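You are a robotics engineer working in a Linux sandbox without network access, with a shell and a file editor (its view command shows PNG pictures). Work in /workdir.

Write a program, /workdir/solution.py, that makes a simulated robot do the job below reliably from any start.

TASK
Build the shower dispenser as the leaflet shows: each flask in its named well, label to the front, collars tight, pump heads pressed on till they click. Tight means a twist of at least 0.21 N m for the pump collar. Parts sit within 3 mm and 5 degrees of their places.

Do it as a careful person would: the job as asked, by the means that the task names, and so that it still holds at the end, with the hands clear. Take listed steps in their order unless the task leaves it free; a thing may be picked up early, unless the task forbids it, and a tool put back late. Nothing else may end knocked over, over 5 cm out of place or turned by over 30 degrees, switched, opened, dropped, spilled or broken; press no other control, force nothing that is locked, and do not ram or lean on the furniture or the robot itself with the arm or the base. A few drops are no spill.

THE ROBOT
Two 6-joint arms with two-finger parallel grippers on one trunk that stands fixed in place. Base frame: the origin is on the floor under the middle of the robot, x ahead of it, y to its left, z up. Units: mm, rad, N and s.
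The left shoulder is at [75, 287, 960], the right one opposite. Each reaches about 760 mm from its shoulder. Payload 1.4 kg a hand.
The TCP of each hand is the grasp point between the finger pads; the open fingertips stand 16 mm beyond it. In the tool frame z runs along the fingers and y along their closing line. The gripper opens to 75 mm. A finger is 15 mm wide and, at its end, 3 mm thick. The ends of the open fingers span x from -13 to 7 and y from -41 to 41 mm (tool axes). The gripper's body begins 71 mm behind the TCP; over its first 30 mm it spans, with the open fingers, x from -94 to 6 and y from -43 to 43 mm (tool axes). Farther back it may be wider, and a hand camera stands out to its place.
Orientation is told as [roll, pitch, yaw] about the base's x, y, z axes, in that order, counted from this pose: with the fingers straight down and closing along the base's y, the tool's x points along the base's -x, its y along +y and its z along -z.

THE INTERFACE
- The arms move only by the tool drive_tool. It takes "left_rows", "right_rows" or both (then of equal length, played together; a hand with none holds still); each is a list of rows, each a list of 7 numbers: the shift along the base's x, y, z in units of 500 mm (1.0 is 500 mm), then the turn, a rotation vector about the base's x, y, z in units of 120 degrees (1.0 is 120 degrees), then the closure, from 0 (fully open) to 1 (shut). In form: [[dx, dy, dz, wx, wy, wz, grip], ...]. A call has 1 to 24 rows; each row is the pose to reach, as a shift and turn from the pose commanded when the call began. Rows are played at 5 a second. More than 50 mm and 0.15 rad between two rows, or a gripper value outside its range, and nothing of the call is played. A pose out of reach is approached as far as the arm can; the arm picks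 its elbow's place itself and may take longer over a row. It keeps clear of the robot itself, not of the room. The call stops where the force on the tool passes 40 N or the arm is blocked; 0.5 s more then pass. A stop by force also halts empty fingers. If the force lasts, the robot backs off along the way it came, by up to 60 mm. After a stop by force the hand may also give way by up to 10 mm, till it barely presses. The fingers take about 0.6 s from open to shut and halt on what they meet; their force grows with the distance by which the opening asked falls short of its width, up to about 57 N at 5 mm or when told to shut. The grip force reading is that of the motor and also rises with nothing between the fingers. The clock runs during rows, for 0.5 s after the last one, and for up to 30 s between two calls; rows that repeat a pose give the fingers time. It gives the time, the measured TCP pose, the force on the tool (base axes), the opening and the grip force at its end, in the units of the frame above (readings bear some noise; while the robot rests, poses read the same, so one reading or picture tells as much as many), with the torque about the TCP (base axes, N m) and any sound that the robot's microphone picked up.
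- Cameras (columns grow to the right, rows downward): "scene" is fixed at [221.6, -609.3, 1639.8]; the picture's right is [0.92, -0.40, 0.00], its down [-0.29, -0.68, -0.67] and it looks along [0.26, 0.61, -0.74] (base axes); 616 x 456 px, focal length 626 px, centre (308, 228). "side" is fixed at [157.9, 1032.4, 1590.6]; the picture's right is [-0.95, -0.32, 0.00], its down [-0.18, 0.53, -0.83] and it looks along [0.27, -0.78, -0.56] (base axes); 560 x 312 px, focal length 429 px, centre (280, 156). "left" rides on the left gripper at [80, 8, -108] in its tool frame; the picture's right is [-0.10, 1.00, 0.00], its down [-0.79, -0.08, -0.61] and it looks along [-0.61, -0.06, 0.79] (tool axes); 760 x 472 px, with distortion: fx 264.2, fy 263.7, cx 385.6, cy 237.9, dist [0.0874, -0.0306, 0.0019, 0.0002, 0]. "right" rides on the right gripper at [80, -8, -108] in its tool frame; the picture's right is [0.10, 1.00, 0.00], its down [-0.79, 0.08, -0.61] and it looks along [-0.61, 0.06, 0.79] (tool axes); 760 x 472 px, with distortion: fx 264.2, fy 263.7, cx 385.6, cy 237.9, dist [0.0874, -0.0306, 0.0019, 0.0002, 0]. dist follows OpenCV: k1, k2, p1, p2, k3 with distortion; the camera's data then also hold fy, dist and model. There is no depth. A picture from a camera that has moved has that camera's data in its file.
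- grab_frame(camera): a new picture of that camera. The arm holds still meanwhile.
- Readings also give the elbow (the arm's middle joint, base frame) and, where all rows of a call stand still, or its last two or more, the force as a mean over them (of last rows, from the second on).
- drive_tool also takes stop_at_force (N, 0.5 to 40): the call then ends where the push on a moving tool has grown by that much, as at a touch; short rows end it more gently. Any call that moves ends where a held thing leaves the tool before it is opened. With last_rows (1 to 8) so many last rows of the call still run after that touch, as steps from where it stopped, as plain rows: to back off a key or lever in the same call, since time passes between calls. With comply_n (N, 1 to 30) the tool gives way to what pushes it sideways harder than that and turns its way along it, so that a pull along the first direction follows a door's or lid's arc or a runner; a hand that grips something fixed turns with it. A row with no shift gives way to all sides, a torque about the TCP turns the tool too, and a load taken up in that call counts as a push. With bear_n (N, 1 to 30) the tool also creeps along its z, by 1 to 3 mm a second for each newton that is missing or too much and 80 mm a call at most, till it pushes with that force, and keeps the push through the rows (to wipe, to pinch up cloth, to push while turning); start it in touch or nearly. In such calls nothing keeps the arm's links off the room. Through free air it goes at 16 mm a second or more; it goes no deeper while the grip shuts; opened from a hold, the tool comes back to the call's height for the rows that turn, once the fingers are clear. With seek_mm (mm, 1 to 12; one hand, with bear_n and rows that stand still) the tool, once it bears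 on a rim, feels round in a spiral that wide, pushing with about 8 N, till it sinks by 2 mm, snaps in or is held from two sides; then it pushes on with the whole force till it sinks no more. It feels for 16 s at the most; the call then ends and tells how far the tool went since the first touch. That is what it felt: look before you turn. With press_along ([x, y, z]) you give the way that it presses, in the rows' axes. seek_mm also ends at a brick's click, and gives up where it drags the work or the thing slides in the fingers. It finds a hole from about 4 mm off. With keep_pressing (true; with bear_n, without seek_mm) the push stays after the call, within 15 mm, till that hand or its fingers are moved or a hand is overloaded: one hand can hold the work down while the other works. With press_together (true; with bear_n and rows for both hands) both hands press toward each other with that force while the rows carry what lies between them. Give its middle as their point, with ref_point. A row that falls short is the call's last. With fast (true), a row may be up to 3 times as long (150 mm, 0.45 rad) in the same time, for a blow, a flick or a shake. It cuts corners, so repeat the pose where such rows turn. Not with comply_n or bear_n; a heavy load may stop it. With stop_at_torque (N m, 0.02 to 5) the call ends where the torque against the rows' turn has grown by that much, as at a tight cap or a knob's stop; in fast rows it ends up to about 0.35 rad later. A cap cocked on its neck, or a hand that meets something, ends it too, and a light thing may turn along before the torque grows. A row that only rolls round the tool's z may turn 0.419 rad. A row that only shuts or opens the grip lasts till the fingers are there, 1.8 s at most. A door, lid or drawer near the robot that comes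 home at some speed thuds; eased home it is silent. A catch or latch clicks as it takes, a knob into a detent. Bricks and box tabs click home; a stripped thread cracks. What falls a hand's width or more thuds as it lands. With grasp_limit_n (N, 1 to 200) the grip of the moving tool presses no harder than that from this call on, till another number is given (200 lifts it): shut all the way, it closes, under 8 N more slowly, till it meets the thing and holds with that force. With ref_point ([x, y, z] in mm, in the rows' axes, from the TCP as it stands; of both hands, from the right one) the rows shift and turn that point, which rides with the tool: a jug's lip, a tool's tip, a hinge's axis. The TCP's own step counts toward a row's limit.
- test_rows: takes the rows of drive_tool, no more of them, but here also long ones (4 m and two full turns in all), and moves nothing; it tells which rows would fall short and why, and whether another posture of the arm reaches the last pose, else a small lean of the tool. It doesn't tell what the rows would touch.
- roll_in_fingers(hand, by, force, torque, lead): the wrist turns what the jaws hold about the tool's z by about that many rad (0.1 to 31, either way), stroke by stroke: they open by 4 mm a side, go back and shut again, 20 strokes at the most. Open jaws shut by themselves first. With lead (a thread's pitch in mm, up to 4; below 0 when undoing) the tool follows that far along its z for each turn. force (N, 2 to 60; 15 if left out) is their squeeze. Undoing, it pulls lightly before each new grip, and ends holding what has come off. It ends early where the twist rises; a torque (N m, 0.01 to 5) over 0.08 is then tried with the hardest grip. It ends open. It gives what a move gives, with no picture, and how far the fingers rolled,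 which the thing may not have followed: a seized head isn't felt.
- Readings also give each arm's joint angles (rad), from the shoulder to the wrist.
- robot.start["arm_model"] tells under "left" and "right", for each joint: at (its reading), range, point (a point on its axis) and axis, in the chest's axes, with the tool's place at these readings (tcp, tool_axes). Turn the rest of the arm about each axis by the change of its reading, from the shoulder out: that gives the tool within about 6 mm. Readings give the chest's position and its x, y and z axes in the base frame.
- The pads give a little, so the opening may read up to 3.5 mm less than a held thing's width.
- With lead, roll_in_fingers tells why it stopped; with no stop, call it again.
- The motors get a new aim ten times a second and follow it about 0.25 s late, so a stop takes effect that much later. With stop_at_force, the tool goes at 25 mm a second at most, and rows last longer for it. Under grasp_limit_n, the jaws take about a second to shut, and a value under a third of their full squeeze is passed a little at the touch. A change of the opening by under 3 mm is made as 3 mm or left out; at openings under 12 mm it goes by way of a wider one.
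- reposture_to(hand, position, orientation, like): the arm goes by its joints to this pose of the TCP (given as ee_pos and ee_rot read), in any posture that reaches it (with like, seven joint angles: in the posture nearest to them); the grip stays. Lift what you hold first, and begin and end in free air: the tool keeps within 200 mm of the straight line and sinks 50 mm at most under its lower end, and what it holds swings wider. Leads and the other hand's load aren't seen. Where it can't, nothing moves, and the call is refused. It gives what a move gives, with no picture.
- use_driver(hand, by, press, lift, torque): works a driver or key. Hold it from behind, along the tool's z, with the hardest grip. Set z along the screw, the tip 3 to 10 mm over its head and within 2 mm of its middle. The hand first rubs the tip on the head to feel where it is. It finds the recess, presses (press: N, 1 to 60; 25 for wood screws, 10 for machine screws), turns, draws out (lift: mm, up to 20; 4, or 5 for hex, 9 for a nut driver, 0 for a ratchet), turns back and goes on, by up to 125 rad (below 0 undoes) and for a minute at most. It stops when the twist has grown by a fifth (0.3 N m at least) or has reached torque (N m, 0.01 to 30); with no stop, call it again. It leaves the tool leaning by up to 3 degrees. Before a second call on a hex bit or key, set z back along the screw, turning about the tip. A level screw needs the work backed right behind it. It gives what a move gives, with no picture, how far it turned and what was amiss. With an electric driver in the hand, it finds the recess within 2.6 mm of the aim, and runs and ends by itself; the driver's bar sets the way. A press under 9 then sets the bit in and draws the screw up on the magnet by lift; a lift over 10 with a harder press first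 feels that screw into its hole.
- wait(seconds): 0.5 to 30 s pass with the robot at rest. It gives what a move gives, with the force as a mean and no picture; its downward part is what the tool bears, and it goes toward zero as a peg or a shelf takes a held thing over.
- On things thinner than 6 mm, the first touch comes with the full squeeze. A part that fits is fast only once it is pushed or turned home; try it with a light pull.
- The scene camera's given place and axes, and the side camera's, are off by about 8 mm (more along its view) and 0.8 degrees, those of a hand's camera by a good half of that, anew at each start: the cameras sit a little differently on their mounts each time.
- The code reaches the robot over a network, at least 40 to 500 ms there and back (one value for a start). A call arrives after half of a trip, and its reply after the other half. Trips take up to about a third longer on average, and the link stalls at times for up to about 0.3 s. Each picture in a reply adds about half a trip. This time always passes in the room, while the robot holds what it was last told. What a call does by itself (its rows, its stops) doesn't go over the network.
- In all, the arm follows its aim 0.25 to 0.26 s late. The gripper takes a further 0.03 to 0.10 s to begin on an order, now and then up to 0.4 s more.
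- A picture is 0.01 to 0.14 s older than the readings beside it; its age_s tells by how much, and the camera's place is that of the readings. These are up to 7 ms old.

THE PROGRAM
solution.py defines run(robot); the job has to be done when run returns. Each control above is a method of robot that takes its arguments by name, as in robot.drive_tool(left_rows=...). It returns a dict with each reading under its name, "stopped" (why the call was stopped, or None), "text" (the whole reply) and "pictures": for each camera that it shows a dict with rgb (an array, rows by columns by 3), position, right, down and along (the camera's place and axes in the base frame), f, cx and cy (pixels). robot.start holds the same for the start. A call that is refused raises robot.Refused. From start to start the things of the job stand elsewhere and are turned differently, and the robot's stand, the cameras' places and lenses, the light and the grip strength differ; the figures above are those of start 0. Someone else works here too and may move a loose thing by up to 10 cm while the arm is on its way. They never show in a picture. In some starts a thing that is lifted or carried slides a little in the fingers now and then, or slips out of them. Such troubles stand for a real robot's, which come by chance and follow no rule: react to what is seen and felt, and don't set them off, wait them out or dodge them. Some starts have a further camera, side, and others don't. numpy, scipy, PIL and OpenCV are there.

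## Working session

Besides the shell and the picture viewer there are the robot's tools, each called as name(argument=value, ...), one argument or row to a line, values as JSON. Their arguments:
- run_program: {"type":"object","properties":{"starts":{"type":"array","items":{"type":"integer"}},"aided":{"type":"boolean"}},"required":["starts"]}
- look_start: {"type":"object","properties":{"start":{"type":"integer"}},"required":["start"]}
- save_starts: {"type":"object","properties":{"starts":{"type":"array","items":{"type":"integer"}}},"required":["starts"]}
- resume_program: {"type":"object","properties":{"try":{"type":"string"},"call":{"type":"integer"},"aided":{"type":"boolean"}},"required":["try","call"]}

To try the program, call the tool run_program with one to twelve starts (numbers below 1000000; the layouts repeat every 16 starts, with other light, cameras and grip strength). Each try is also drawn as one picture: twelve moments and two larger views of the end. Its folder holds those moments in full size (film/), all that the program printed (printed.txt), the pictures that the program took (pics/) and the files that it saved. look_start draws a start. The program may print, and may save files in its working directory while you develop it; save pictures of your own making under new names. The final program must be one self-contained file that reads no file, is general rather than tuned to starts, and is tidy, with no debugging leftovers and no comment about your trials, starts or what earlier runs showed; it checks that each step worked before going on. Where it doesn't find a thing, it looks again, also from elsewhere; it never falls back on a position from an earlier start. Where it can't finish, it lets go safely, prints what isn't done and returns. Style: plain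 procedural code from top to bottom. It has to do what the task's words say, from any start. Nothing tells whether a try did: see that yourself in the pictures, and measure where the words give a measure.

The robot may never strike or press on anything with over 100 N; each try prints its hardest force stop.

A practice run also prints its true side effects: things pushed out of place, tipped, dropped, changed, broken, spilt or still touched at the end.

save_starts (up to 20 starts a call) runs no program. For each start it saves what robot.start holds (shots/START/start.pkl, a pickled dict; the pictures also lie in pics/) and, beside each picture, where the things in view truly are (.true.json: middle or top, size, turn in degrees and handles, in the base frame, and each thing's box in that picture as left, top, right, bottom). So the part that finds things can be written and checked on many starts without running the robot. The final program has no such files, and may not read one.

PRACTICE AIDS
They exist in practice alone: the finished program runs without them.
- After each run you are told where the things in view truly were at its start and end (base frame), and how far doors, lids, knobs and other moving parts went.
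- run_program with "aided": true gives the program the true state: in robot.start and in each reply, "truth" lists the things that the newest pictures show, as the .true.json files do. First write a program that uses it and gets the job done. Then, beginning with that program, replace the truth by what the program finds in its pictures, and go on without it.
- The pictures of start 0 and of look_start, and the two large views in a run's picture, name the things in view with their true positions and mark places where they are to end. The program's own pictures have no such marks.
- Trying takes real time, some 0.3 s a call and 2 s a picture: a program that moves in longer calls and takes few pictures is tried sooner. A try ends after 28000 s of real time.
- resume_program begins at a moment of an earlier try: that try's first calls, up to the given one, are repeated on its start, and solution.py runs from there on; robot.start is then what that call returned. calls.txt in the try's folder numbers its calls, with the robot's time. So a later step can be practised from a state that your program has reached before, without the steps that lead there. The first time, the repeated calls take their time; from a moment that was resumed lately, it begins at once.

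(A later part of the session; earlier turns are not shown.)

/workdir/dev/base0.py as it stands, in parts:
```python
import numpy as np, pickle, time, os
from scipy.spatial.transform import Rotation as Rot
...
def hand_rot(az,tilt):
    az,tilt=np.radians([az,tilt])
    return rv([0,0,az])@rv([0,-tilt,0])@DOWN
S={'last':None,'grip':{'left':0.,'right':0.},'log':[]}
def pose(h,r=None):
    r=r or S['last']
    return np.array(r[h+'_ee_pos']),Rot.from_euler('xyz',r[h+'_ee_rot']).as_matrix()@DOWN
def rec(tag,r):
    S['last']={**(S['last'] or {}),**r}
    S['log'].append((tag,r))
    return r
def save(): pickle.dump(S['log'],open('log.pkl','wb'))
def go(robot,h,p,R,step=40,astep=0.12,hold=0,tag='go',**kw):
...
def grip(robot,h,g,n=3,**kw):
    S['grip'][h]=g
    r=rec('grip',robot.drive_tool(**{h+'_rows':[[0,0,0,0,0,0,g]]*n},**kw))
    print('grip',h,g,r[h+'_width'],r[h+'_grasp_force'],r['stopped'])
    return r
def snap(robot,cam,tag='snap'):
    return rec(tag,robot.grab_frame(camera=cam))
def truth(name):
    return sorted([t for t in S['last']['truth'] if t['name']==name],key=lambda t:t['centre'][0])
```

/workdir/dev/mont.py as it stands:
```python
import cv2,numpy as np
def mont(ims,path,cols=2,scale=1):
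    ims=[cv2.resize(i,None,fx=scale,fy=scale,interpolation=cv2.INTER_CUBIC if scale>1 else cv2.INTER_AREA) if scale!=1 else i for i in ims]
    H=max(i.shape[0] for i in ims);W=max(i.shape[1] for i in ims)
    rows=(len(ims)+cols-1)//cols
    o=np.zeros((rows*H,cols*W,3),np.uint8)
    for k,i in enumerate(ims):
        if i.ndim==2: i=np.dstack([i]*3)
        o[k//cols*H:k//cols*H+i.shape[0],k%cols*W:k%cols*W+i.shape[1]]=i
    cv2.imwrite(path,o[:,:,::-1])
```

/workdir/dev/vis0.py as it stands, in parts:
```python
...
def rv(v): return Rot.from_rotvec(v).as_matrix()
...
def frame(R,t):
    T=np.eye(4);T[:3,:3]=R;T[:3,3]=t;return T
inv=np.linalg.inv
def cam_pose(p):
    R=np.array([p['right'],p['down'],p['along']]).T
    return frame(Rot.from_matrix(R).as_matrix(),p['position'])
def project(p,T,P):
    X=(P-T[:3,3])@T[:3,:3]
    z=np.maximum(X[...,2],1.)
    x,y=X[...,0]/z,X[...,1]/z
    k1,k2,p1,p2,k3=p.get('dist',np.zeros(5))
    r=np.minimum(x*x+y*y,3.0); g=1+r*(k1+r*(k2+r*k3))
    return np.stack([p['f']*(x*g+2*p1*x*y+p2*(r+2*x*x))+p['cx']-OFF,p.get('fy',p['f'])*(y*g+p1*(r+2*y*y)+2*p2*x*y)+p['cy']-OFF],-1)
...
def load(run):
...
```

```bash
cd /workdir/dev; cat > vis1.py <<'EOF'
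from vis0 import *
from scipy import ndimage
RNG=np.random.default_rng(0)
def unit(v): return v/np.maximum(np.linalg.norm(v,axis=-1,keepdims=True),1e-9)
def apply(T,P): return P@T[:3,:3].T+T[:3,3]
def nudge(T,x): return frame(rv(np.radians(x[3:6]))@T[:3,:3],T[:3,3]+x[:3])
# marks: rows [point(3), point ahead(3), point on the brighter side(3), signed]
def seg(a,b,bright=None,gap=6.,trim=1.5):
    a,b=np.array(a,float),np.array(b,float); L=np.linalg.norm(b-a); t=(b-a)/L
    n=max(2,int(L/gap)); P=a+t*np.linspace(trim,L-trim,n)[:,None]
    return np.hstack([P,P+t*.5,P+(0 if bright is None else .5*np.array(bright)),np.full((n,1),bright is not None)])
def quad(c,u,v,sign,gap=6.):
    c,u,v=(np.array(a,float) for a in (c,u,v))
    return np.vstack([seg(c+s*a-b,c+s*a+b,-s*sign*unit(a) if sign else None,gap) for a,b in((u,v),(v,u)) for s in(1,-1)])
G=dict(pit=80.5,lw=33.3,lz=21.3,lh=8.3,sw=25.3,sx=-73,sd=4.5,ww=25.5,wx=-40.2,wd=25.6,hx=-42,hd=38,hw=122,mx=107.,my=357.,rx=-8.,ry=-190.,rl=84.,rw=13.,rh=40.,lx=-80.3,sz=40.3,hy=0.)
def kit(g,eye):
    M=[quad([0,0,0],[g['mx'],0,0],[0,g['my'],0],-1,12)]
    for c in (g['pit'],0,-g['pit']):
        c+=g['hy']
        M+=[quad([g['lx'],c,g['lz']],[0,g['lw'],0],[0,0,g['lh']],1,4.9),quad([g['sx'],c,g['sz']],[0,g['sw'],0],[g['sd'],0,0],1,5.3),quad([g['wx'],c,40],[0,g['ww'],0],[g['wd'],0,0],-1,7.9)[:-6]]
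    M+=[box_marks([g['hx'],g['hy'],20],[g['hd'],g['hw'],20],eye,0),box_marks([g['rx'],g['ry'],g['rh']/2],[g['rl'],g['rw'],g['rh']/2],eye,0)]
    return np.vstack(M)
def box_marks(c,h,eye,sign,gap=7.3):
    c,h=np.array(c,float),np.array(h,float); E=np.diag(h); M=[]
    for k in range(3):
        i,j=(k+1)%3,(k+2)%3
        for a in(1,-1):
            for b in(1,-1):
                if ((eye[i]-c[i])*a>h[i])!=((eye[j]-c[j])*b>h[j]):
                    m=c+a*E[i]+b*E[j]; M.append(seg(m-E[k],m+E[k],sign*unit(c-m) if sign else None,gap))
    return np.vstack(M)
def hidden(P,eye,boxes):
    out=np.zeros(len(P),bool)
    for T,h in boxes:
        Ti=inv(T); a=apply(Ti,P); d=apply(Ti,eye)-a; d=np.where(abs(d)<1e-6,1e-6,d)
        t0,t1=(-np.array(h)-a)/d,(np.array(h)-a)/d
        lo,hi=np.minimum(t0,t1).max(1),np.maximum(t0,t1).min(1)
        out|=(np.maximum(lo,0)<np.minimum(hi,1))
    return out
def at(x,y,z,yaw=0): return frame(rv([0,0,np.radians(yaw)]),[x,y,z])
def to_image(p,T,M):
    uv=project(p,T,M[:,:9].reshape(-1,3,3)); t=unit(uv[:,1]-uv[:,0]); n=np.stack([-t[:,1],t[:,0]],1)
    n*=np.where(((uv[:,2]-uv[:,0])*n).sum(1)<0,-1,1)[:,None]
    return uv[:,0],n
def visible(p,T,M,boxes,margin=3):
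    uv=project(p,T,M[:,:3]); H,W=p['rgb'].shape[:2]
    ok=(uv[:,0]>margin)&(uv[:,0]<W-1-margin)&(uv[:,1]>margin)&(uv[:,1]<H-1-margin)&((M[:,:3]-T[:3,3])@T[:3,2]>25)
    if 'mask' in p: ok&=p['mask'][np.clip(uv[:,1],0,H-1).astype(int),np.clip(uv[:,0],0,W-1).astype(int)]==0
    return ok&~hidden(M[:,:3],T[:3,3],boxes)
def edge_maps(p,spread):
    key=('maps',spread)
    if key not in p:
        if 'thin' not in p:
            im=cv2.GaussianBlur(p['rgb'].astype(np.float32),(0,0),0.8)
            gx,gy=cv2.Sobel(im,-1,1,0)/8,cv2.Sobel(im,-1,0,1)/8
            k=(gx*gx+gy*gy).argmax(2)[...,None]
            gx,gy=(np.take_along_axis(g,k,2)[...,0] for g in(gx,gy))
            mag=np.hypot(gx,gy); r=(mag/(2+.03*im.max(2)))**2
            p['thin']=(r/(1+r),np.arctan2(gy,gx))
        r,ang=p['thin']; k=max(1,spread//2)
        maps=[]
        for b in range(16):
            m=(r*np.clip(np.cos(ang-b*np.pi/8),0,1)**12).astype(np.float32)
            if spread>1: m=cv2.dilate(m,np.ones((spread|1,spread|1)))[::k,::k]
            maps.append(m)
        maps+=[np.maximum(maps[b],maps[b+8]) for b in range(8)]
        maps=[cv2.GaussianBlur(m,(0,0),1.0)-.6*cv2.blur(m,(13,13)) for m in maps]
        p[key]=(np.pad(np.array(maps),((0,0),(1,1),(1,1))),k)
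    return p[key]
def jac(fn,x,sig):
    u=fn(x); return u,np.stack([(fn(x+np.eye(len(x))[k]*.01)-u)/.01 for k in range(len(x))],-1)
def search(p,uv0,n,signed,J,L,starts=6):
    """best deviations z (in prior sigmas) by iterated sampling; J: px per parameter, L: prior root"""
    A=J@L; d=A.shape[2]
    b=np.round(np.arctan2(n[:,1],n[:,0])*8/np.pi).astype(int)%16; b=np.where(signed,b,16+b%8)
    An=np.einsum('ni,nik->nk',n,A); ev,V=np.linalg.eigh(An.T@An/len(An)); px=np.sqrt(np.maximum(ev,1e-9))
    A2=A.reshape(-1,d).T.astype(np.float32); u0=uv0.ravel().astype(np.float32)
    def score(Z,spread):
        m,k=edge_maps(p,spread); u=((Z.astype(np.float32)@A2+u0)/k+1.5).astype(int).reshape(len(Z),-1,2)
        return m[b,np.clip(u[...,1],0,m.shape[1]-1),np.clip(u[...,0],0,m.shape[2]-1)].mean(1)-.002*(Z*Z).sum(1)
    spreads=[s for s in(8,4,2) if s<px.max()*1.5] or [2]
    Z=RNG.normal(size=(4000,d))*1.2; Z[0]=0
    keep=40
    for s in spreads:
        sc=score(Z,s); Z=Z[np.argsort(-sc)[:keep]]
        for it in range(4):
            C=Z[:,None]+(RNG.normal(size=(len(Z),25,d))*np.minimum(.5,.5*s/px/(1+it*.4)))@V.T; C[:,0]=Z
            sc=score(C.reshape(-1,d),s).reshape(len(Z),-1); Z=C[np.arange(len(Z)),sc.argmax(1)]
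        keep=keep//2
    return Z[np.argsort(-sc.max(1))[:starts]]@L.T
def find_edges(p,uv,n,signed,reach):
    if 'f32' not in p: p['f32']=p['rgb'].astype(np.float32)
    s=np.arange(-reach-2,reach+2.01,.5); t=np.stack([-n[:,1],n[:,0]],1); prof=0
    for k in(-1.5,-.5,.5,1.5):
        g=(uv[:,None]+s[:,None]*n[:,None]+k*t[:,None]).astype(np.float32)
        prof=prof+cv2.remap(p['f32'],g[...,0],g[...,1],cv2.INTER_LINEAR,borderMode=cv2.BORDER_REPLICATE)/4
    d=ndimage.gaussian_filter1d(prof,1.2,axis=1,order=1)*2
    mag=np.sqrt((d*d).mean(2))*np.where(signed[:,None]&(d@[2,1,0]<0),0,1)
    r=(mag/(1.5+.015*prof.max(2).mean(1,keepdims=True)))**2
    a,b,c=mag[:,2:-4],mag[:,3:-3],mag[:,4:-2]
    pos=s[3:-3]+.25*np.clip((a-c)/np.minimum(a-2*b+c,-1e-6),-1,1)
    return pos,np.where((b>=a)&(b>c),(r/(1+r))[:,3:-3]*np.sqrt(b/(1e-6+ndimage.maximum_filter1d(mag,11,axis=1)[:,3:-3])),0)
def refine(p,fn,signed,x,info,scales=(2.5,1.5,1,.7,.7)):
    for sc in scales:
        uv,n=fn(x); _,J=jac(lambda y:fn(y)[0],x,0); Jn=np.einsum('ni,nik->nk',n,J)
        pos,st=find_edges(p,uv,n,signed,5); dx=np.zeros(len(x))
        for it in range(4):
            e=pos-(Jn@dx)[:,None]; w=st/(1+(e/sc)**2)**2; k=w.argmax(1); i=np.arange(len(k)); w=w[i,k]
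            Hm=(Jn.T*w)@Jn
            dx=np.linalg.solve(Hm+info,(Jn.T*w)@pos[i,k]-info@x)
        x=x+dx
    return x,w,Hm,pos[i,k],uv,n
def draw(p,uv,w,s=1):
    o=cv2.resize(p['rgb'],None,fx=s,fy=s,interpolation=cv2.INTER_CUBIC)
    for u,a in zip(uv,w): cv2.circle(o,(int(((u[0]+.5)*s-.5)*16),int(((u[1]+.5)*s-.5)*16)),20,(0,255,255) if a>.3 else(255,0,0),-1,cv2.LINE_AA,4)
    return o
def rough_mask(p):
    m=np.zeros(p['rgb'].shape[:2],np.uint8)
    dark=(cv2.GaussianBlur(p['rgb'],(0,0),1).max(2)<70)
    m[215:,120:660]=dark[215:,120:660]; m[340:,120:660]=1
    return cv2.dilate(m,np.ones((7,7)))
def locate(p,T0,boxes,sig=(5,5,5,2.5,2.5,2.5),g=G):
    sig=np.array(sig,float)
    M=kit(g,T0[:3,3]); M=M[visible(p,T0,M,boxes)]
    if len(M)<40: return None
    fn=lambda x:to_image(p,nudge(T0,x),M)
    uv,n=fn(np.zeros(6)); _,J=jac(lambda y:fn(y)[0],np.zeros(6),0); k=max(1,len(M)//200)
    X=search(p,uv[::k],n[::k],M[::k,9]>0,J[::k],np.diag(sig),3)
    x=max((refine(p,fn,M[:,9]>0,x,np.diag(sig**-2),(2.5,1.5,1)) for x in X),key=lambda r:r[1].sum())[0]
    T=nudge(T0,x); M=kit(g,T[:3,3]); p['vis']=visible(p,T,M,boxes); M=M[p['vis']]; p['eye']=T[:3,3]
    x,w,Hm,e,uv,n=refine(p,fn,M[:,9]>0,x,np.diag(sig**-2),(1.5,1,.7))
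    p.update(T=nudge(T0,x),T0=T0,x=x,w=w,H=Hm,uv=uv,n=n,e=e)
    return x
def true_boxes(truth,B):
    bx=[(at(-42,0,20),[37,121,19]),(at(-8,-190,20),[83,12,19])]
    for t in truth:
        if 'dispenser' not in t['name']: bx.append((inv(B)@at(*t['centre'],t['yaw']),np.array(t['size'])/2))
    return bx
def true_board(truth):
    c=[t for t in truth if t['name']=='dispenser kit board'][0]
    st=np.mean([t['centre'] for t in truth if t['name']=='pump stem'],0)-c['centre']
    yaw=np.degrees(np.arctan2(st[1],st[0])-np.arctan2(-190,-10))
    return at(c['centre'][0],c['centre'][1],752,np.clip(yaw,c['yaw']+89.5,c['yaw']+90.5))
EOF
cat > t1.py <<'EOF'
from vis1 import *
import time
P=load('003_start0'); tr=P[0]['truth']; B=true_board(tr); print(B); bx=true_boxes(tr,B)
out=[]
for i,p in enumerate(P):
    t=time.time()
    if p['cam'] in('left','right'): p['mask']=rough_mask(p)
    x=locate(p,inv(B)@cam_pose(p),bx,*([(8,8,8,.8,.8,.8)] if 'mask' not in p else []))
    if x is None: continue
    print(i,p['cam'],x,len(p['w']),p['w'].mean().round(2),np.sqrt(np.diag(inv(p['H']))),round(time.time()-t,1))
    for k in list(p):
        if k in('thin','f32') or k[0]=='maps': del p[k]
    out.append(p)
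pickle.dump(out,open('/tmp/t1.pkl','wb'))
mont([draw(P[i],P[i]['uv'],P[i]['w'])[:300] for i in(5,7,9,11,20,23,24,25)],'../v/a.png')
EOF
python3 t1.py
```

```text
[[  1.    -0.01   0.   551.  ]
 [  0.01   1.     0.    64.  ]
 [  0.     0.     1.   752.  ]
 [  0.     0.     0.     1.  ]]
0 scene [ -9.15 -15.87  10.87  -0.14  -0.61   0.76] 484 0.74 [2.8  2.35 3.33 0.16 0.19 0.08] 0.4
1 right [ 0.62  9.57 -2.5   5.62 -0.82 -3.3 ] 254 0.7 [3.51 1.89 4.24 0.28 0.17 0.27] 0.3
2 left [ 5.18  0.36 -4.49  4.09 -0.11  0.07] 53 0.83 [ 1.61 12.17  3.86  0.73  0.37  0.56] 0.2
3 side [-6.27 -0.75  1.44  0.34 -0.45 -0.28] 442 0.75 [4.53 2.49 6.96 0.23 0.3  0.13] 0.2
4 right [-3.18  2.23  1.96  4.11  3.   -1.73] 343 0.71 [0.81 0.84 0.94 0.1  0.14 0.09] 0.3
5 right [-3.11 -1.5   1.26  3.43  3.55 -1.05] 363 0.73 [0.43 0.52 0.44 0.08 0.1  0.06] 0.3
6 right [-2.64 -0.64 -2.48  3.26  3.06 -0.03] 264 0.55 [0.52 0.54 0.69 0.07 0.21 0.1 ] 0.3
7 right [-1.36 -5.25 -8.56  1.69  3.76  0.93] 403 0.55 [0.54 0.5  0.57 0.06 0.12 0.11] 0.3
8 right [-5.47 -5.23 -2.36  1.65  4.42 -0.28] 431 0.8 [0.39 0.48 0.52 0.06 0.1  0.06] 0.3
9 right [-2.72 -7.7  -1.6   1.05  4.67 -0.54] 409 0.78 [0.28 0.33 0.45 0.07 0.09 0.06] 0.3
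10 right [ -1.55 -11.99  -5.15   0.14   4.78   0.08] 283 0.81 [0.26 0.28 0.41 0.07 0.08 0.07] 0.3
11 right [ -0.73 -12.95  -6.93  -0.3    4.73   0.47] 207 0.83 [0.32 0.32 0.48 0.08 0.08 0.09] 0.3
12 right [ 3.72 -4.28  0.21  0.99  4.03 -1.26] 332 0.69 [0.21 0.38 0.31 0.07 0.08 0.06] 0.3
13 right [ -6.02 -13.76  -3.73   0.99   5.11  -0.99] 354 0.66 [0.35 0.37 0.62 0.1  0.11 0.08] 0.3
14 right [-0.91  5.    4.76  4.21  2.59 -2.43] 214 0.84 [1.34 1.82 1.77 0.17 0.17 0.15] 0.3
15 right [-0.68  4.27  4.32  4.23  2.52 -2.53] 216 0.85 [1.32 1.75 1.7  0.17 0.17 0.15] 0.3
16 right [-1.09  4.35  4.53  4.18  2.49 -2.56] 219 0.83 [1.37 1.78 1.71 0.17 0.17 0.15] 0.3
17 right [ 0.    4.64  3.7   4.25  2.54 -2.45] 216 0.81 [1.4  1.92 1.81 0.18 0.17 0.16] 0.3
18 right [ 1.17  6.09 -0.33  4.41  2.37 -2.36] 202 0.78 [1.81 2.37 3.68 0.26 0.24 0.22] 0.3
19 right [-0.02  4.49  3.83  4.25  2.56 -2.49] 215 0.81 [1.37 1.88 1.79 0.18 0.17 0.16] 0.3
20 left [ 3.38 -4.06 -1.05  2.04  2.41  1.04] 448 0.71 [0.66 0.75 0.79 0.09 0.12 0.06] 0.3
21 left [ 4.85 -3.67 -3.21  1.47  2.65  1.41] 367 0.69 [0.39 0.48 0.58 0.07 0.09 0.07] 0.3
22 left [ 5.46 -1.31 -1.48  1.14  2.73  0.99] 65 0.8 [0.64 2.49 0.88 0.32 0.15 0.28] 0.2
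23 left [ 4.6  -3.34 -2.17  2.88  1.81  1.1 ] 392 0.74 [0.26 0.4  0.37 0.08 0.08 0.07] 0.3
24 left [ 5.63 -0.53 -3.48  3.08  1.24  1.09] 325 0.7 [0.18 0.38 0.27 0.06 0.07 0.07] 0.3
25 left [ 7.    2.72 -4.    3.17  0.74  1.24] 177 0.72 [0.3  0.47 0.3  0.06 0.07 0.11] 0.3
26 left [-1.24 -3.01 -0.24  3.31  1.95  1.19] 296 0.64 [0.32 0.46 0.68 0.12 0.11 0.08] 0.3
27 left [ 4.46 -2.78 -2.91  2.02  2.37  0.71] 109 0.76 [1.54 4.5  3.22 0.36 0.25 0.29] 0.2
28 left [ 4.49 -2.76 -3.03  2.06  2.33  0.68] 119 0.77 [1.52 4.21 2.9  0.34 0.23 0.27] 0.3
29 left [ 3.96 -4.81 -1.92  2.22  2.36  0.8 ] 131 0.72 [1.46 3.22 2.17 0.27 0.21 0.21] 0.2
30 left [ 4.27 -2.99 -3.07  2.08  2.3   0.7 ] 123 0.76 [1.96 5.35 3.14 0.44 0.21 0.33] 0.3
31 left [ 4.35 -2.72 -3.25  2.06  2.3   0.68] 132 0.74 [1.93 5.52 3.25 0.45 0.2  0.34] 0.3
32 left [ 4.45 -2.72 -2.59  2.08  2.36  0.7 ] 115 0.77 [1.55 4.52 3.14 0.36 0.24 0.29] 0.3
```

View /workdir/v/a.png

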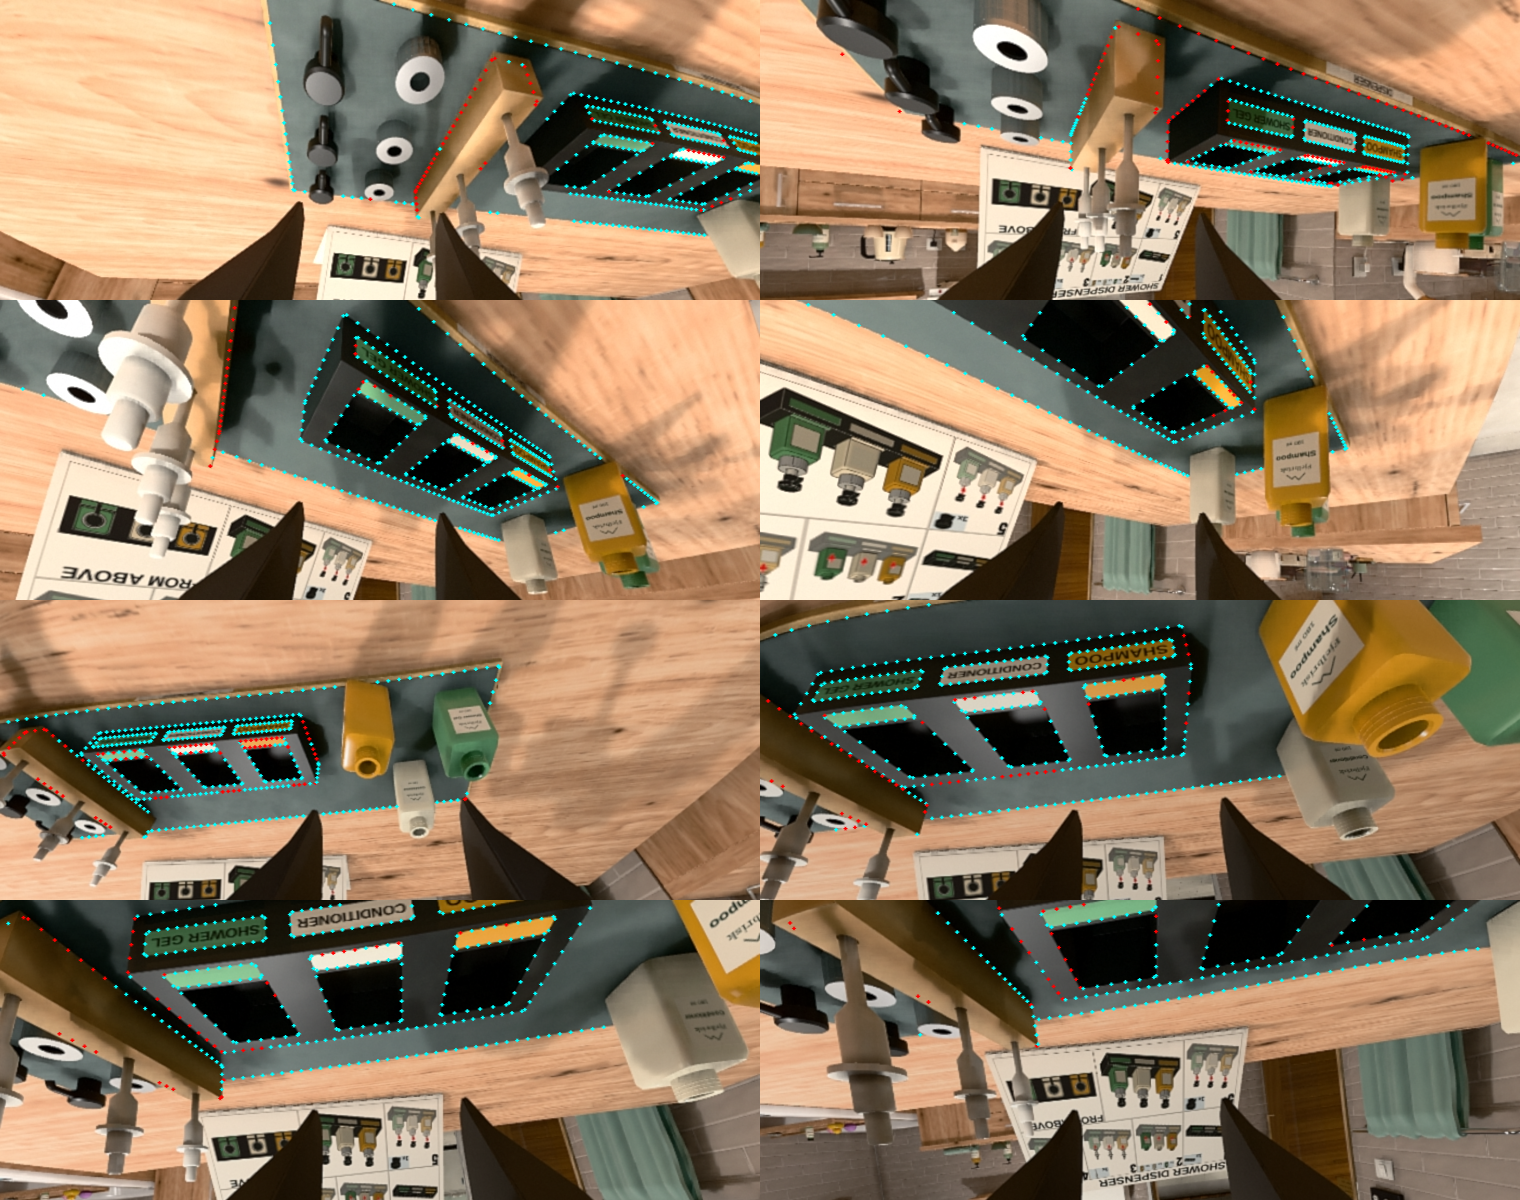

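```bash
cd /workdir/dev; python3 - <<'EOF'
s=open('base0.py').read()
s=s.replace("import numpy as np, pickle","import cv2, numpy as np, pickle")
s=s.replace("    S['log'].append((tag,r))\n","    S['log'].append((tag,{**r,'pictures':{c:{**p,'rgb':cv2.imencode('.png',p['rgb'])[1].tobytes()} for c,p in r.get('pictures',{}).items()}}))\n")
open('base0.py','w').write(s)
EOF
cat > e2.py <<'EOF'
def run(robot):
    rec('start',robot.start)
    b=truth('dispenser kit board')[0]; c=np.array(b['centre'][:2]+[0]); Rb=rv([0,0,np.radians(b['yaw']+90)])
    W=lambda x,y,z: c+Rb@[x,y,z]
    rng=np.random.default_rng(1)
    go(robot,'left',[280,380,1000],hand_rot(10,10))
    for h,s in(('right',-1),('left',1)):
        go(robot,h,[380,s*250,1000],hand_rot(0,20))
        for k in range(16):
            p=W(rng.uniform(-150,-40),s*rng.uniform(-60,200),rng.uniform(930,1010))
            az0=np.degrees(np.arctan2(p[1]-300*s,p[0]-60)); r=np.hypot(p[1]-300*s,p[0]-60)
            ti=np.clip((r-400)/4.5,10,55)+rng.uniform(0,12)
            go(robot,h,p,hand_rot(az0+rng.uniform(-35,35),ti),hold=1)
            snap(robot,h)
            if k in(3,8):
                for d in([2,0,0],[-2,0,0],[0,2,0],[0,-2,0],[0,0,2]):
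                    p0,R0=pose(h); go(robot,h,p0+d,R0,hold=1); snap(robot,h)
        go(robot,h,[300,s*350,1000],hand_rot(0,10))
    # each hand looks at the other
    go(robot,'right',[450,-40,960],hand_rot(30,35))
    go(robot,'left',[420,90,1030],hand_rot(-75,40))
    snap(robot,'left');snap(robot,'right')
    grip(robot,'right',1.0); snap(robot,'left')
    go(robot,'right',[450,-40,960],hand_rot(0,35)); snap(robot,'left')
    go(robot,'right',[450,-40,960],hand_rot(80,45)); snap(robot,'left')
    grip(robot,'right',0); snap(robot,'left'); snap(robot,'scene'); snap(robot,'side')
    save()
EOF
cat base0.py e2.py > ../solution.py
```

```text
(no output)
```

run_program(
  starts=[1,6],
  aided=true,
)

```text
start 1: the program ran to its end; ended at 160 s after 123 calls; force stops 0; side effects: none; picture: runs/004_start1/film.png
truly, at the start (base frame, mm): shampoo flask middle [487.0, 262.0, 811.0], turned -67.0 degrees; pump stem middle [479.0, -120.0, 818.0], turned -92.0 degrees; conditioner flask middle [619.0, 324.0, 811.0], turned -115.0 degrees; pump stem middle [547.0, -122.0, 818.0], turned -92.0 degrees; shower gel flask middle [508.0, 380.0, 811.0], turned -92.0 degrees; pump stem middle [615.0, -124.0, 818.0], turned -92.0 degrees; pump collar middle [477.0, -185.0, 763.0], turned -92.0 degrees; pump head middle [478.0, -250.0, 766.0], turned -92.0 degrees; pump collar middle [545.0, -187.0, 763.0], turned -92.0 degrees; pump head middle [546.0, -252.0, 766.0], turned -92.0 degrees; pump collar middle [593.0, -188.0, 763.0], turned -15.0 degrees; pump head middle [614.0, -254.0, 766.0], turned -92.0 degrees; dispenser holder middle [521.0, 69.0, 772.0], turned -92.0 degrees; dispenser kit board middle [563.0, 68.0, 766.0], turned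 -92.0 degrees
truly, at the end (base frame, mm): shampoo flask middle [487.0, 262.0, 811.0], turned -67.0 degrees; pump stem middle [479.0, -120.0, 818.0], turned -92.0 degrees; conditioner flask middle [619.0, 324.0, 811.0], turned -115.0 degrees; pump stem middle [547.0, -122.0, 818.0], turned -92.0 degrees; shower gel flask middle [508.0, 380.0, 811.0], turned -92.0 degrees; pump stem middle [615.0, -124.0, 818.0], turned -92.0 degrees; pump collar middle [477.0, -185.0, 763.0], turned -92.0 degrees; pump head middle [478.0, -250.0, 766.0], turned -92.0 degrees; pump collar middle [545.0, -187.0, 763.0], turned -92.0 degrees; pump head middle [546.0, -252.0, 766.0], turned -92.0 degrees; pump collar middle [593.0, -188.0, 763.0], turned -15.0 degrees; pump head middle [614.0, -254.0, 766.0], turned -92.0 degrees; dispenser holder middle [521.0, 69.0, 772.0], turned -92.0 degrees; dispenser kit board middle [563.0, 68.0, 766.0], turned -92.0 degrees
 F [-3.6, 1.1, -0.9] T [-0.02, -0.01, -0.02] w 74.9 None []
go left t 99.5 err [-0.91 -0.23 -0.8 ] [0.23 0.12 0.2 ] F [0.9, -0.1, 0.8] T [-0.02, 0.02, 0.02] w 74.9 None []
go left t 102.0 err [ 0.6  -1.    1.58] [-0.27 -0.25 -0.14] F [-1.9, 0.7, -0.7] T [-0.01, -0.02, 0.02] w 74.9 None []
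go left t 104.3 err [ 1.04 -0.24 -2.47] [0.52 0.02 0.47] F [1.4, -2.0, 0.5] T [0.04, -0.02, 0.01] w 74.9 None []
go left t 106.9 err [-0.49  1.3   1.38] [-0.24 -0.06 -0.35] F [-3.0, 0.2, -1.7] T [0.01, -0.05, -0.01] w 74.9 None []
go left t 108.8 err [-0.3 -0.1  0.5] [0. 0. 0.] F [-2.5, 0.1, -1.4] T [0.02, 0.0, 0.02] w 74.9 None []
go left t 110.7 err [-0.2  0.2 -1.7] [0.07 0.28 0.  ] F [1.5, -0.1, 0.1] T [0.01, 0.02, 0.02] w 74.9 None []
go left t 112.7 err [ 0.3 -0.8  0.3] [0. 0. 0.] F [1.0, -0.8, -0.4] T [-0.01, -0.01, -0.02] w 74.9 None []
go left t 114.6 err [-0.6  0.9 -0.3] [ 0.   -0.   -0.11] F [2.3, 0.4, 0.2] T [0.01, 0.01, 0.01] w 74.9 None []
go left t 116.6 err [-0.2 -0.6  0.2] [-0.01 -0.06 -0.06] F [0.5, -0.6, -0.3] T [0.01, -0.02, -0.01] w 74.9 None []
go left t 119.5 err [-1.22 -0.77  0.94] [-0.01 -0.16  0.24] F [-1.1, 0.9, -0.6] T [-0.01, 0.01, -0.03] w 74.9 None []
go left t 122.6 err [ 1.46  0.28 -1.34] [-0.    0.1  -0.11] F [1.1, 0.2, 0.4] T [0.0, -0.03, 0.01] w 74.9 None []
go left t 125.0 err [0.62 0.72 1.58] [-0.06 -0.39  0.38] F [-1.6, 0.9, -1.2] T [0.0, -0.01, 0.02] w 74.9 None []
go left t 127.3 err [-0.7  -0.79 -1.33] [-0.24  0.44 -0.59] F [2.6, -1.6, 0.8] T [0.04, 0.0, 0.04] w 74.9 None []
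go left t 130.2 err [0.32 0.49 1.7 ] [ 0.29 -0.1   0.57] F [-1.0, 1.3, -1.5] T [-0.01, -0.01, 0.03] w 74.9 None []
go left t 132.3 err [-0.62  1.37 -2.02] [-0.16  0.19 -0.11] F [1.9, -1.2, 0.4] T [0.01, 0.01, 0.02] w 74.9 None []
go left t 135.5 err [ 0.25 -1.36  1.7 ] [-0.02 -0.24 -0.56] F [0.7, -0.7, 0.6] T [0.01, 0.04, -0.04] w 74.9 None []
go left t 138.9 err [0.1 0.1 0.1] [ 0.11 -0.08  0.42] F [-1.2, -0.3, -1.6] T [0.03, -0.09, 0.05] w 74.9 None []
go right t 141.9 err [-1.2  0.3  0.4] [-0.05  0.36  0.29] F [-1.7, -1.1, -1.2] T [-0.04, -0.02, 0.03] w 74.9 None []
go left t 145.1 err [-0.1  0.2 -0.4] [-0.05  0.21  0.22] F [-3.1, 0.6, -1.6] T [0.01, -0.02, 0.03] w 74.9 None []
grip right 1.0 0.0 39.2 None
go right t 151.0 err [ 0.1  0.6 -0.2] [ 0.   -0.18  0.17] F [-2.8, -2.6, -1.9] T [-0.01, -0.04, 0.01] w 0.0 None []
go right t 154.9 err [-0.9 -0.4  0. ] [-0.06 -0.2  -0.5 ] F [-1.9, -0.5, 0.0] T [0.0, -0.02, -0.04] w 0.0 None []
grip right 0 74.9 0.0 None

start 6: the program ran to its end; ended at 114 s after 123 calls; force stops 0; side effects: none; picture: runs/004_start6/film.png
truly, at the start (base frame, mm): shampoo flask middle [504.0, 150.0, 811.0], turned -93.0 degrees; pump stem middle [472.0, -239.0, 818.0], turned -93.0 degrees; conditioner flask middle [602.0, 200.0, 811.0], turned -93.0 degrees; pump stem middle [539.0, -242.0, 818.0], turned -93.0 degrees; shower gel flask middle [510.0, 260.0, 811.0], turned -93.0 degrees; pump stem middle [607.0, -246.0, 818.0], turned -93.0 degrees; pump collar middle [468.0, -304.0, 763.0], turned -93.0 degrees; pump head middle [468.0, -369.0, 766.0], turned -93.0 degrees; pump collar middle [549.0, -305.0, 763.0], turned -28.0 degrees; pump head middle [533.0, -374.0, 766.0], turned 34.0 degrees;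 pump collar middle [603.0, -295.0, 763.0], turned 7.0 degrees; pump head middle [604.0, -376.0, 766.0], turned -93.0 degrees; dispenser holder middle [517.0, -51.0, 772.0], turned -93.0 degrees; dispenser kit board middle [559.0, -53.0, 766.0], turned -93.0 degrees
truly, at the end (base frame, mm): shampoo flask middle [504.0, 150.0, 811.0], turned -93.0 degrees; pump stem middle [472.0, -239.0, 818.0], turned -93.0 degrees; conditioner flask middle [602.0, 200.0, 811.0], turned -93.0 degrees; pump stem middle [539.0, -242.0, 818.0], turned -93.0 degrees; shower gel flask middle [510.0, 260.0, 811.0], turned -93.0 degrees; pump stem middle [607.0, -246.0, 818.0], turned -93.0 degrees; pump collar middle [468.0, -304.0, 763.0], turned -93.0 degrees; pump head middle [468.0, -369.0, 766.0], turned -93.0 degrees; pump collar middle [549.0, -305.0, 763.0], turned -28.0 degrees; pump head middle [533.0, -374.0, 766.0], turned 34.0 degrees; pump collar middle [603.0, -295.0, 763.0], turned 7.0 degrees; pump head middle [604.0, -376.0, 766.0], turned -93.0 degrees; dispenser holder middle [517.0, -51.0, 772.0], turned -93.0 degrees; dispenser kit board middle [559.0, -53.0, 766.0], turned -93.0 degrees
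[ 0.42  0.3  -0.18] F [0.1, 0.0, 0.4] T [-0.02, 0.02, 0.01] w 75.0 None []
go left t 70.0 err [-1.61  0.77  2.6 ] [-0.22  0.02  0.71] F [0.1, -0.7, 0.2] T [-0.01, 0.01, -0.01] w 75.0 None []
go left t 71.8 err [-0.78 -1.76 -2.92] [ 0.21 -0.08 -0.58] F [-1.2, 1.8, -0.8] T [0.0, 0.01, -0.02] w 75.0 None []
go left t 73.5 err [ 0.88 -0.78 -0.47] [-0.06 -0.07  0.49] F [3.4, -2.7, 1.4] T [0.03, -0.01, -0.02] w 75.0 None []
go left t 75.3 err [-2.42  1.13  2.28] [-0.21 -0.05 -0.17] F [0.9, -0.8, -0.4] T [0.0, 0.0, 0.01] w 75.0 None []
go left t 76.6 err [ 1.4 -0.1 -1.2] [ 0.05 -0.03  0.13] F [-2.0, 1.6, -0.9] T [-0.03, -0.05, 0.0] w 75.0 None []
go left t 77.8 err [-0.3  1.1 -1. ] [ 0.04  0.3  -0.04] F [1.1, -1.2, 0.2] T [0.04, -0.02, 0.01] w 75.0 None []
go left t 79.1 err [-0.1  0.  -0.2] [0.05 0.1  0.  ] F [2.5, -1.2, 1.2] T [0.03, -0.02, -0.01] w 75.0 None []
go left t 80.5 err [-0.1  0.2  0.6] [-0.01 -0.13 -0.1 ] F [-3.4, 0.7, -0.7] T [-0.03, -0.03, 0.02] w 75.0 None []
go left t 81.7 err [ 1.6 -0.8  1.4] [-0.11 -0.33  0.02] F [-2.3, 0.4, -2.3] T [0.01, 0.01, 0.0] w 75.0 None []
go left t 83.8 err [-0.45  1.69 -0.76] [0.23 0.15 0.14] F [-2.6, 2.1, -1.3] T [0.0, -0.02, 0.02] w 75.0 None []
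go left t 86.2 err [-0.1  -2.17 -0.34] [-0.05 -0.22 -0.45] F [1.7, -1.5, 0.7] T [-0.02, -0.01, -0.04] w 75.0 None []
go left t 87.9 err [0.01 1.33 3.18] [0.12 0.02 0.53] F [0.8, -0.2, 1.2] T [0.01, 0.02, -0.02] w 75.0 None []
go left t 89.6 err [-0.88 -0.61 -4.83] [-0.06  0.1  -0.21] F [0.7, -1.5, 0.4] T [0.04, -0.02, 0.01] w 75.0 None []
go left t 91.8 err [ 0.98 -1.21  3.6 ] [0.17 0.34 0.14] F [-1.6, 0.9, -0.8] T [-0.01, 0.0, 0.03] w 75.0 None []
go left t 93.4 err [ 1.57  1.14 -1.52] [ 0.17  0.   -0.05] F [1.9, -1.2, -0.6] T [0.01, 0.01, 0.0] w 75.0 None []
go left t 96.1 err [-0.81  0.42 -1.7 ] [-0.01 -0.34 -0.17] F [3.5, -3.5, 0.8] T [0.0, 0.02, -0.02] w 75.0 None []
go left t 99.3 err [2.2 0.3 2.6] [ 0.11 -0.31  0.31] F [0.8, -0.2, 1.1] T [0.03, 0.01, 0.02] w 75.0 None []
go right t 101.8 err [-3.6 -1.8 -0.7] [0.15 0.41 0.02] F [-2.5, -2.1, -0.9] T [-0.03, 0.01, 0.04] w 75.0 None []
go left t 104.8 err [-4.4 -0.2  0.4] [0.15 0.13 0.16] F [-2.9, 1.0, -2.0] T [0.04, 0.0, -0.02] w 75.0 None []
grip right 1.0 0.0 42.7 None
go right t 108.7 err [2.5 1.7 2.2] [ 0.   -0.29  0.17] F [-2.9, -1.9, -0.8] T [0.01, -0.02, 0.04] w 0.0 None []
go right t 112.0 err [ 1.   0.8 -0.3] [-0.5  -0.37 -0.52] F [-1.8, -0.7, -0.2] T [0.0, 0.01, 0.01] w 0.0 None []
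grip right 0 74.4 0.0 None
```

```bash
cd /workdir/dev; cat > t2.py <<'EOF'
from vis1 import *
import vis1,vis0
ALL=[]
G.update(rl=86,rw=14)
for run in('003_start0','004_start1','004_start6'):
    P=load(run); tr=P[0]['truth']; B=true_board(tr); bx=true_boxes(tr,B)
    for i,p in enumerate(P):
        if p['cam'] not in('left','right'): continue
        p['mask']=rough_mask(p); p.update(run=run,B=B,bx=bx,i=i)
        x=locate(p,inv(B)@cam_pose(p),bx,(6,6,6,2.7,2.7,2.7))
        for k in list(p):
            if k in('thin','f32') or k[0]=='maps': del p[k]
        if x is not None: ALL.append(p)
pickle.dump(ALL,open('/tmp/t2.pkl','wb'))
print(np.array([p['w'].mean() for p in ALL]))
EOF
cat > t3.py <<'EOF'
from vis1 import *
import vis1
ALL=pickle.load(open('/tmp/t2.pkl','rb'))
use=[p for p in ALL if len(p['w'])>200 and p['w'].mean()>.5]
keys=[k for k in G if k not in('hx','hy','hw')]
cams=sorted({(p['run'],p['cam']) for p in use})
K={c:np.zeros(3) for c in cams}
def kitd(g,k,eye):
    g2=dict(g); g2[k]+=1e-4; a,b=kit(g2,eye),kit(g,eye)
    if len(a)!=len(b): g2[k]-=2e-4; return -(kit(g2,eye)-b)[:,:3]/1e-4
    return (a-b)[:,:3]/1e-4
for it in range(7):
    ng=len(keys)+3*len(cams); A=np.eye(ng)*1e-3; b=np.zeros(ng); ws=[];es=[]
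    for p in use:
        T=p['T']; eye=T[:3,3]; M=kit(G,eye); v=visible(p,T,M,p['bx']); M=M[v]
        fn=lambda x:to_image(p,nudge(p['T0'],x),M)
        x,w,Hm,e,uv,n=refine(p,fn,M[:,9]>0,p['x'],np.eye(6)*1e-3,(2,2) if it<2 else (1,.7))
        _,J=jac(lambda y:fn(y)[0],x,0); Jn=np.einsum('ni,nik->nk',n,J); Jg=np.zeros((len(M),ng))
        p.update(x=x,T=nudge(p['T0'],x),w=w,H=Hm,uv=uv); del p['f32']; T=p['T']; u0=project(p,T,M[:,:3])
        for j,k in enumerate(keys): Jg[:,j]=((project(p,T,M[:,:3]+.01*kitd(G,k,eye)[v])-u0)*n).sum(1)/.01
        j=len(keys)+3*cams.index((p['run'],p['cam']))
        if it>=3: Jg[:,j]=((u0-[p['cx'],p['cy']])*n).sum(1)/p['f']; Jg[:,j+1:j+3]=n
        Hi=inv((Jn.T*w)@Jn+1e-3*np.eye(6)); C=(Jg.T*w)@Jn
        A+=(Jg.T*w)@Jg-C@Hi@C.T; b+=(Jg.T*w)@e-C@Hi@(Jn.T*w)@e; ws.append(w.mean()); es.append(np.sqrt((w*e*e).sum()/w.sum()))
    d=np.linalg.solve(A,b)
    for j,k in enumerate(keys): G[k]+=d[j]
    for j,c in enumerate(cams):
        dk=d[len(keys)+3*j:][:3]; K[c]+=dk
        for p in use:
            if (p['run'],p['cam'])==c: p['f']+=dk[0];p['fy']+=dk[0];p['cx']+=dk[1];p['cy']+=dk[2]
    if it in(2,6): print(it,np.mean(ws),np.mean(es),{k:round(float(v),2) for k,v in G.items()})
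print(K)
EOF
python3 t2.py; python3 t3.py; python3 -c "
from vis1 import *
P=load('004_start1')
mont([p['rgb'][::-1,::-1] for p in (P[-8],P[-7],P[-5],P[-3])]+[cv2.resize(P[-2]['rgb'][:300,100:480],None,fx=2,fy=2)[:472],cv2.resize(P[-1]['rgb'],None,fx=1.35,fy=1.35)],'../v/a.png')"
```

```text
[0.72 0.89 0.72 0.73 0.57 0.59 0.79 0.81 0.81 0.83 0.75 0.66 0.85 0.86 0.84 0.82 0.8  0.81 0.71 0.68 0.8  0.74 0.73 0.78 0.64 0.76 0.78 0.73 0.78 0.74 0.78 0.73 0.86
 0.75 0.71 0.79 0.8  0.81 0.81 0.81 0.81 0.8  0.67 0.64 0.81 0.61 0.61 0.6  0.61 0.6  0.61 0.66 0.73 0.73 0.68 0.72 0.7  0.74 0.75 0.69 0.78 0.77 0.77 0.77 0.77 0.78
 0.74 0.76 0.77 0.77 0.71 0.71 0.69 0.7  0.7  0.71 0.76 0.75 0.72 0.79 0.63 0.61 0.73 0.65 0.81 0.65 0.67 0.62 0.61 0.84 0.82 0.77 0.77 0.76 0.76 0.76 0.76 0.76 0.76
 0.76 0.68 0.67 0.76 0.73 0.63 0.62 0.63 0.62 0.64 0.63 0.69 0.73 0.77 0.72 0.69 0.75 0.7  0.71 0.72 0.65 0.71 0.7  0.7  0.71 0.7  0.7  0.69 0.7  0.67 0.74 0.69 0.69
 0.69 0.68 0.69 0.69 0.71 0.77 0.68 0.75 0.58 0.52 0.7  0.68 0.81 0.69 0.68 0.69 0.69]
2 0.7750886926305502 0.1952919978150064 {'pit': 80.11, 'lw': 33.32, 'lz': 22.2, 'lh': 8.42, 'sw': 25.24, 'sx': -73.34, 'sd': 4.79, 'ww': 25.51, 'wx': -44.65, 'wd': 30.27, 'hx': -42.0, 'hd': 37.81, 'hw': 122.0, 'mx': 106.6, 'my': 356.66, 'rx': -7.57, 'ry': -189.94, 'rl': 83.55, 'rw': 14.55, 'rh': 40.9, 'lx': -80.67, 'sz': 40.6, 'hy': 0.0}
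6 0.7870853708416325 0.18629133292855257 {'pit': 80.1, 'lw': 33.31, 'lz': 22.17, 'lh': 8.41, 'sw': 25.23, 'sx': -73.37, 'sd': 4.78, 'ww': 25.52, 'wx': -45.54, 'wd': 31.18, 'hx': -42.0, 'hd': 37.84, 'hw': 122.0, 'mx': 106.64, 'my': 356.72, 'rx': -7.3, 'ry': -190.42, 'rl': 83.58, 'rw': 15.08, 'rh': 40.18, 'lx': -80.69, 'sz': 40.6, 'hy': 0.0}
{('003_start0', 'left'): array([-0.1 , -0.99, -0.18]), ('003_start0', 'right'): array([-0.02,  0.24,  0.89]), ('004_start1', 'left'): array([-0.24, -0.74,  0.08]), ('004_start1', 'right'): array([-0.53,  0.34,  0.04]), ('004_start6', 'left'): array([-0.52, -0.77,  0.43]), ('004_start6', 'right'): array([0.81, 0.42, 0.59])}
```

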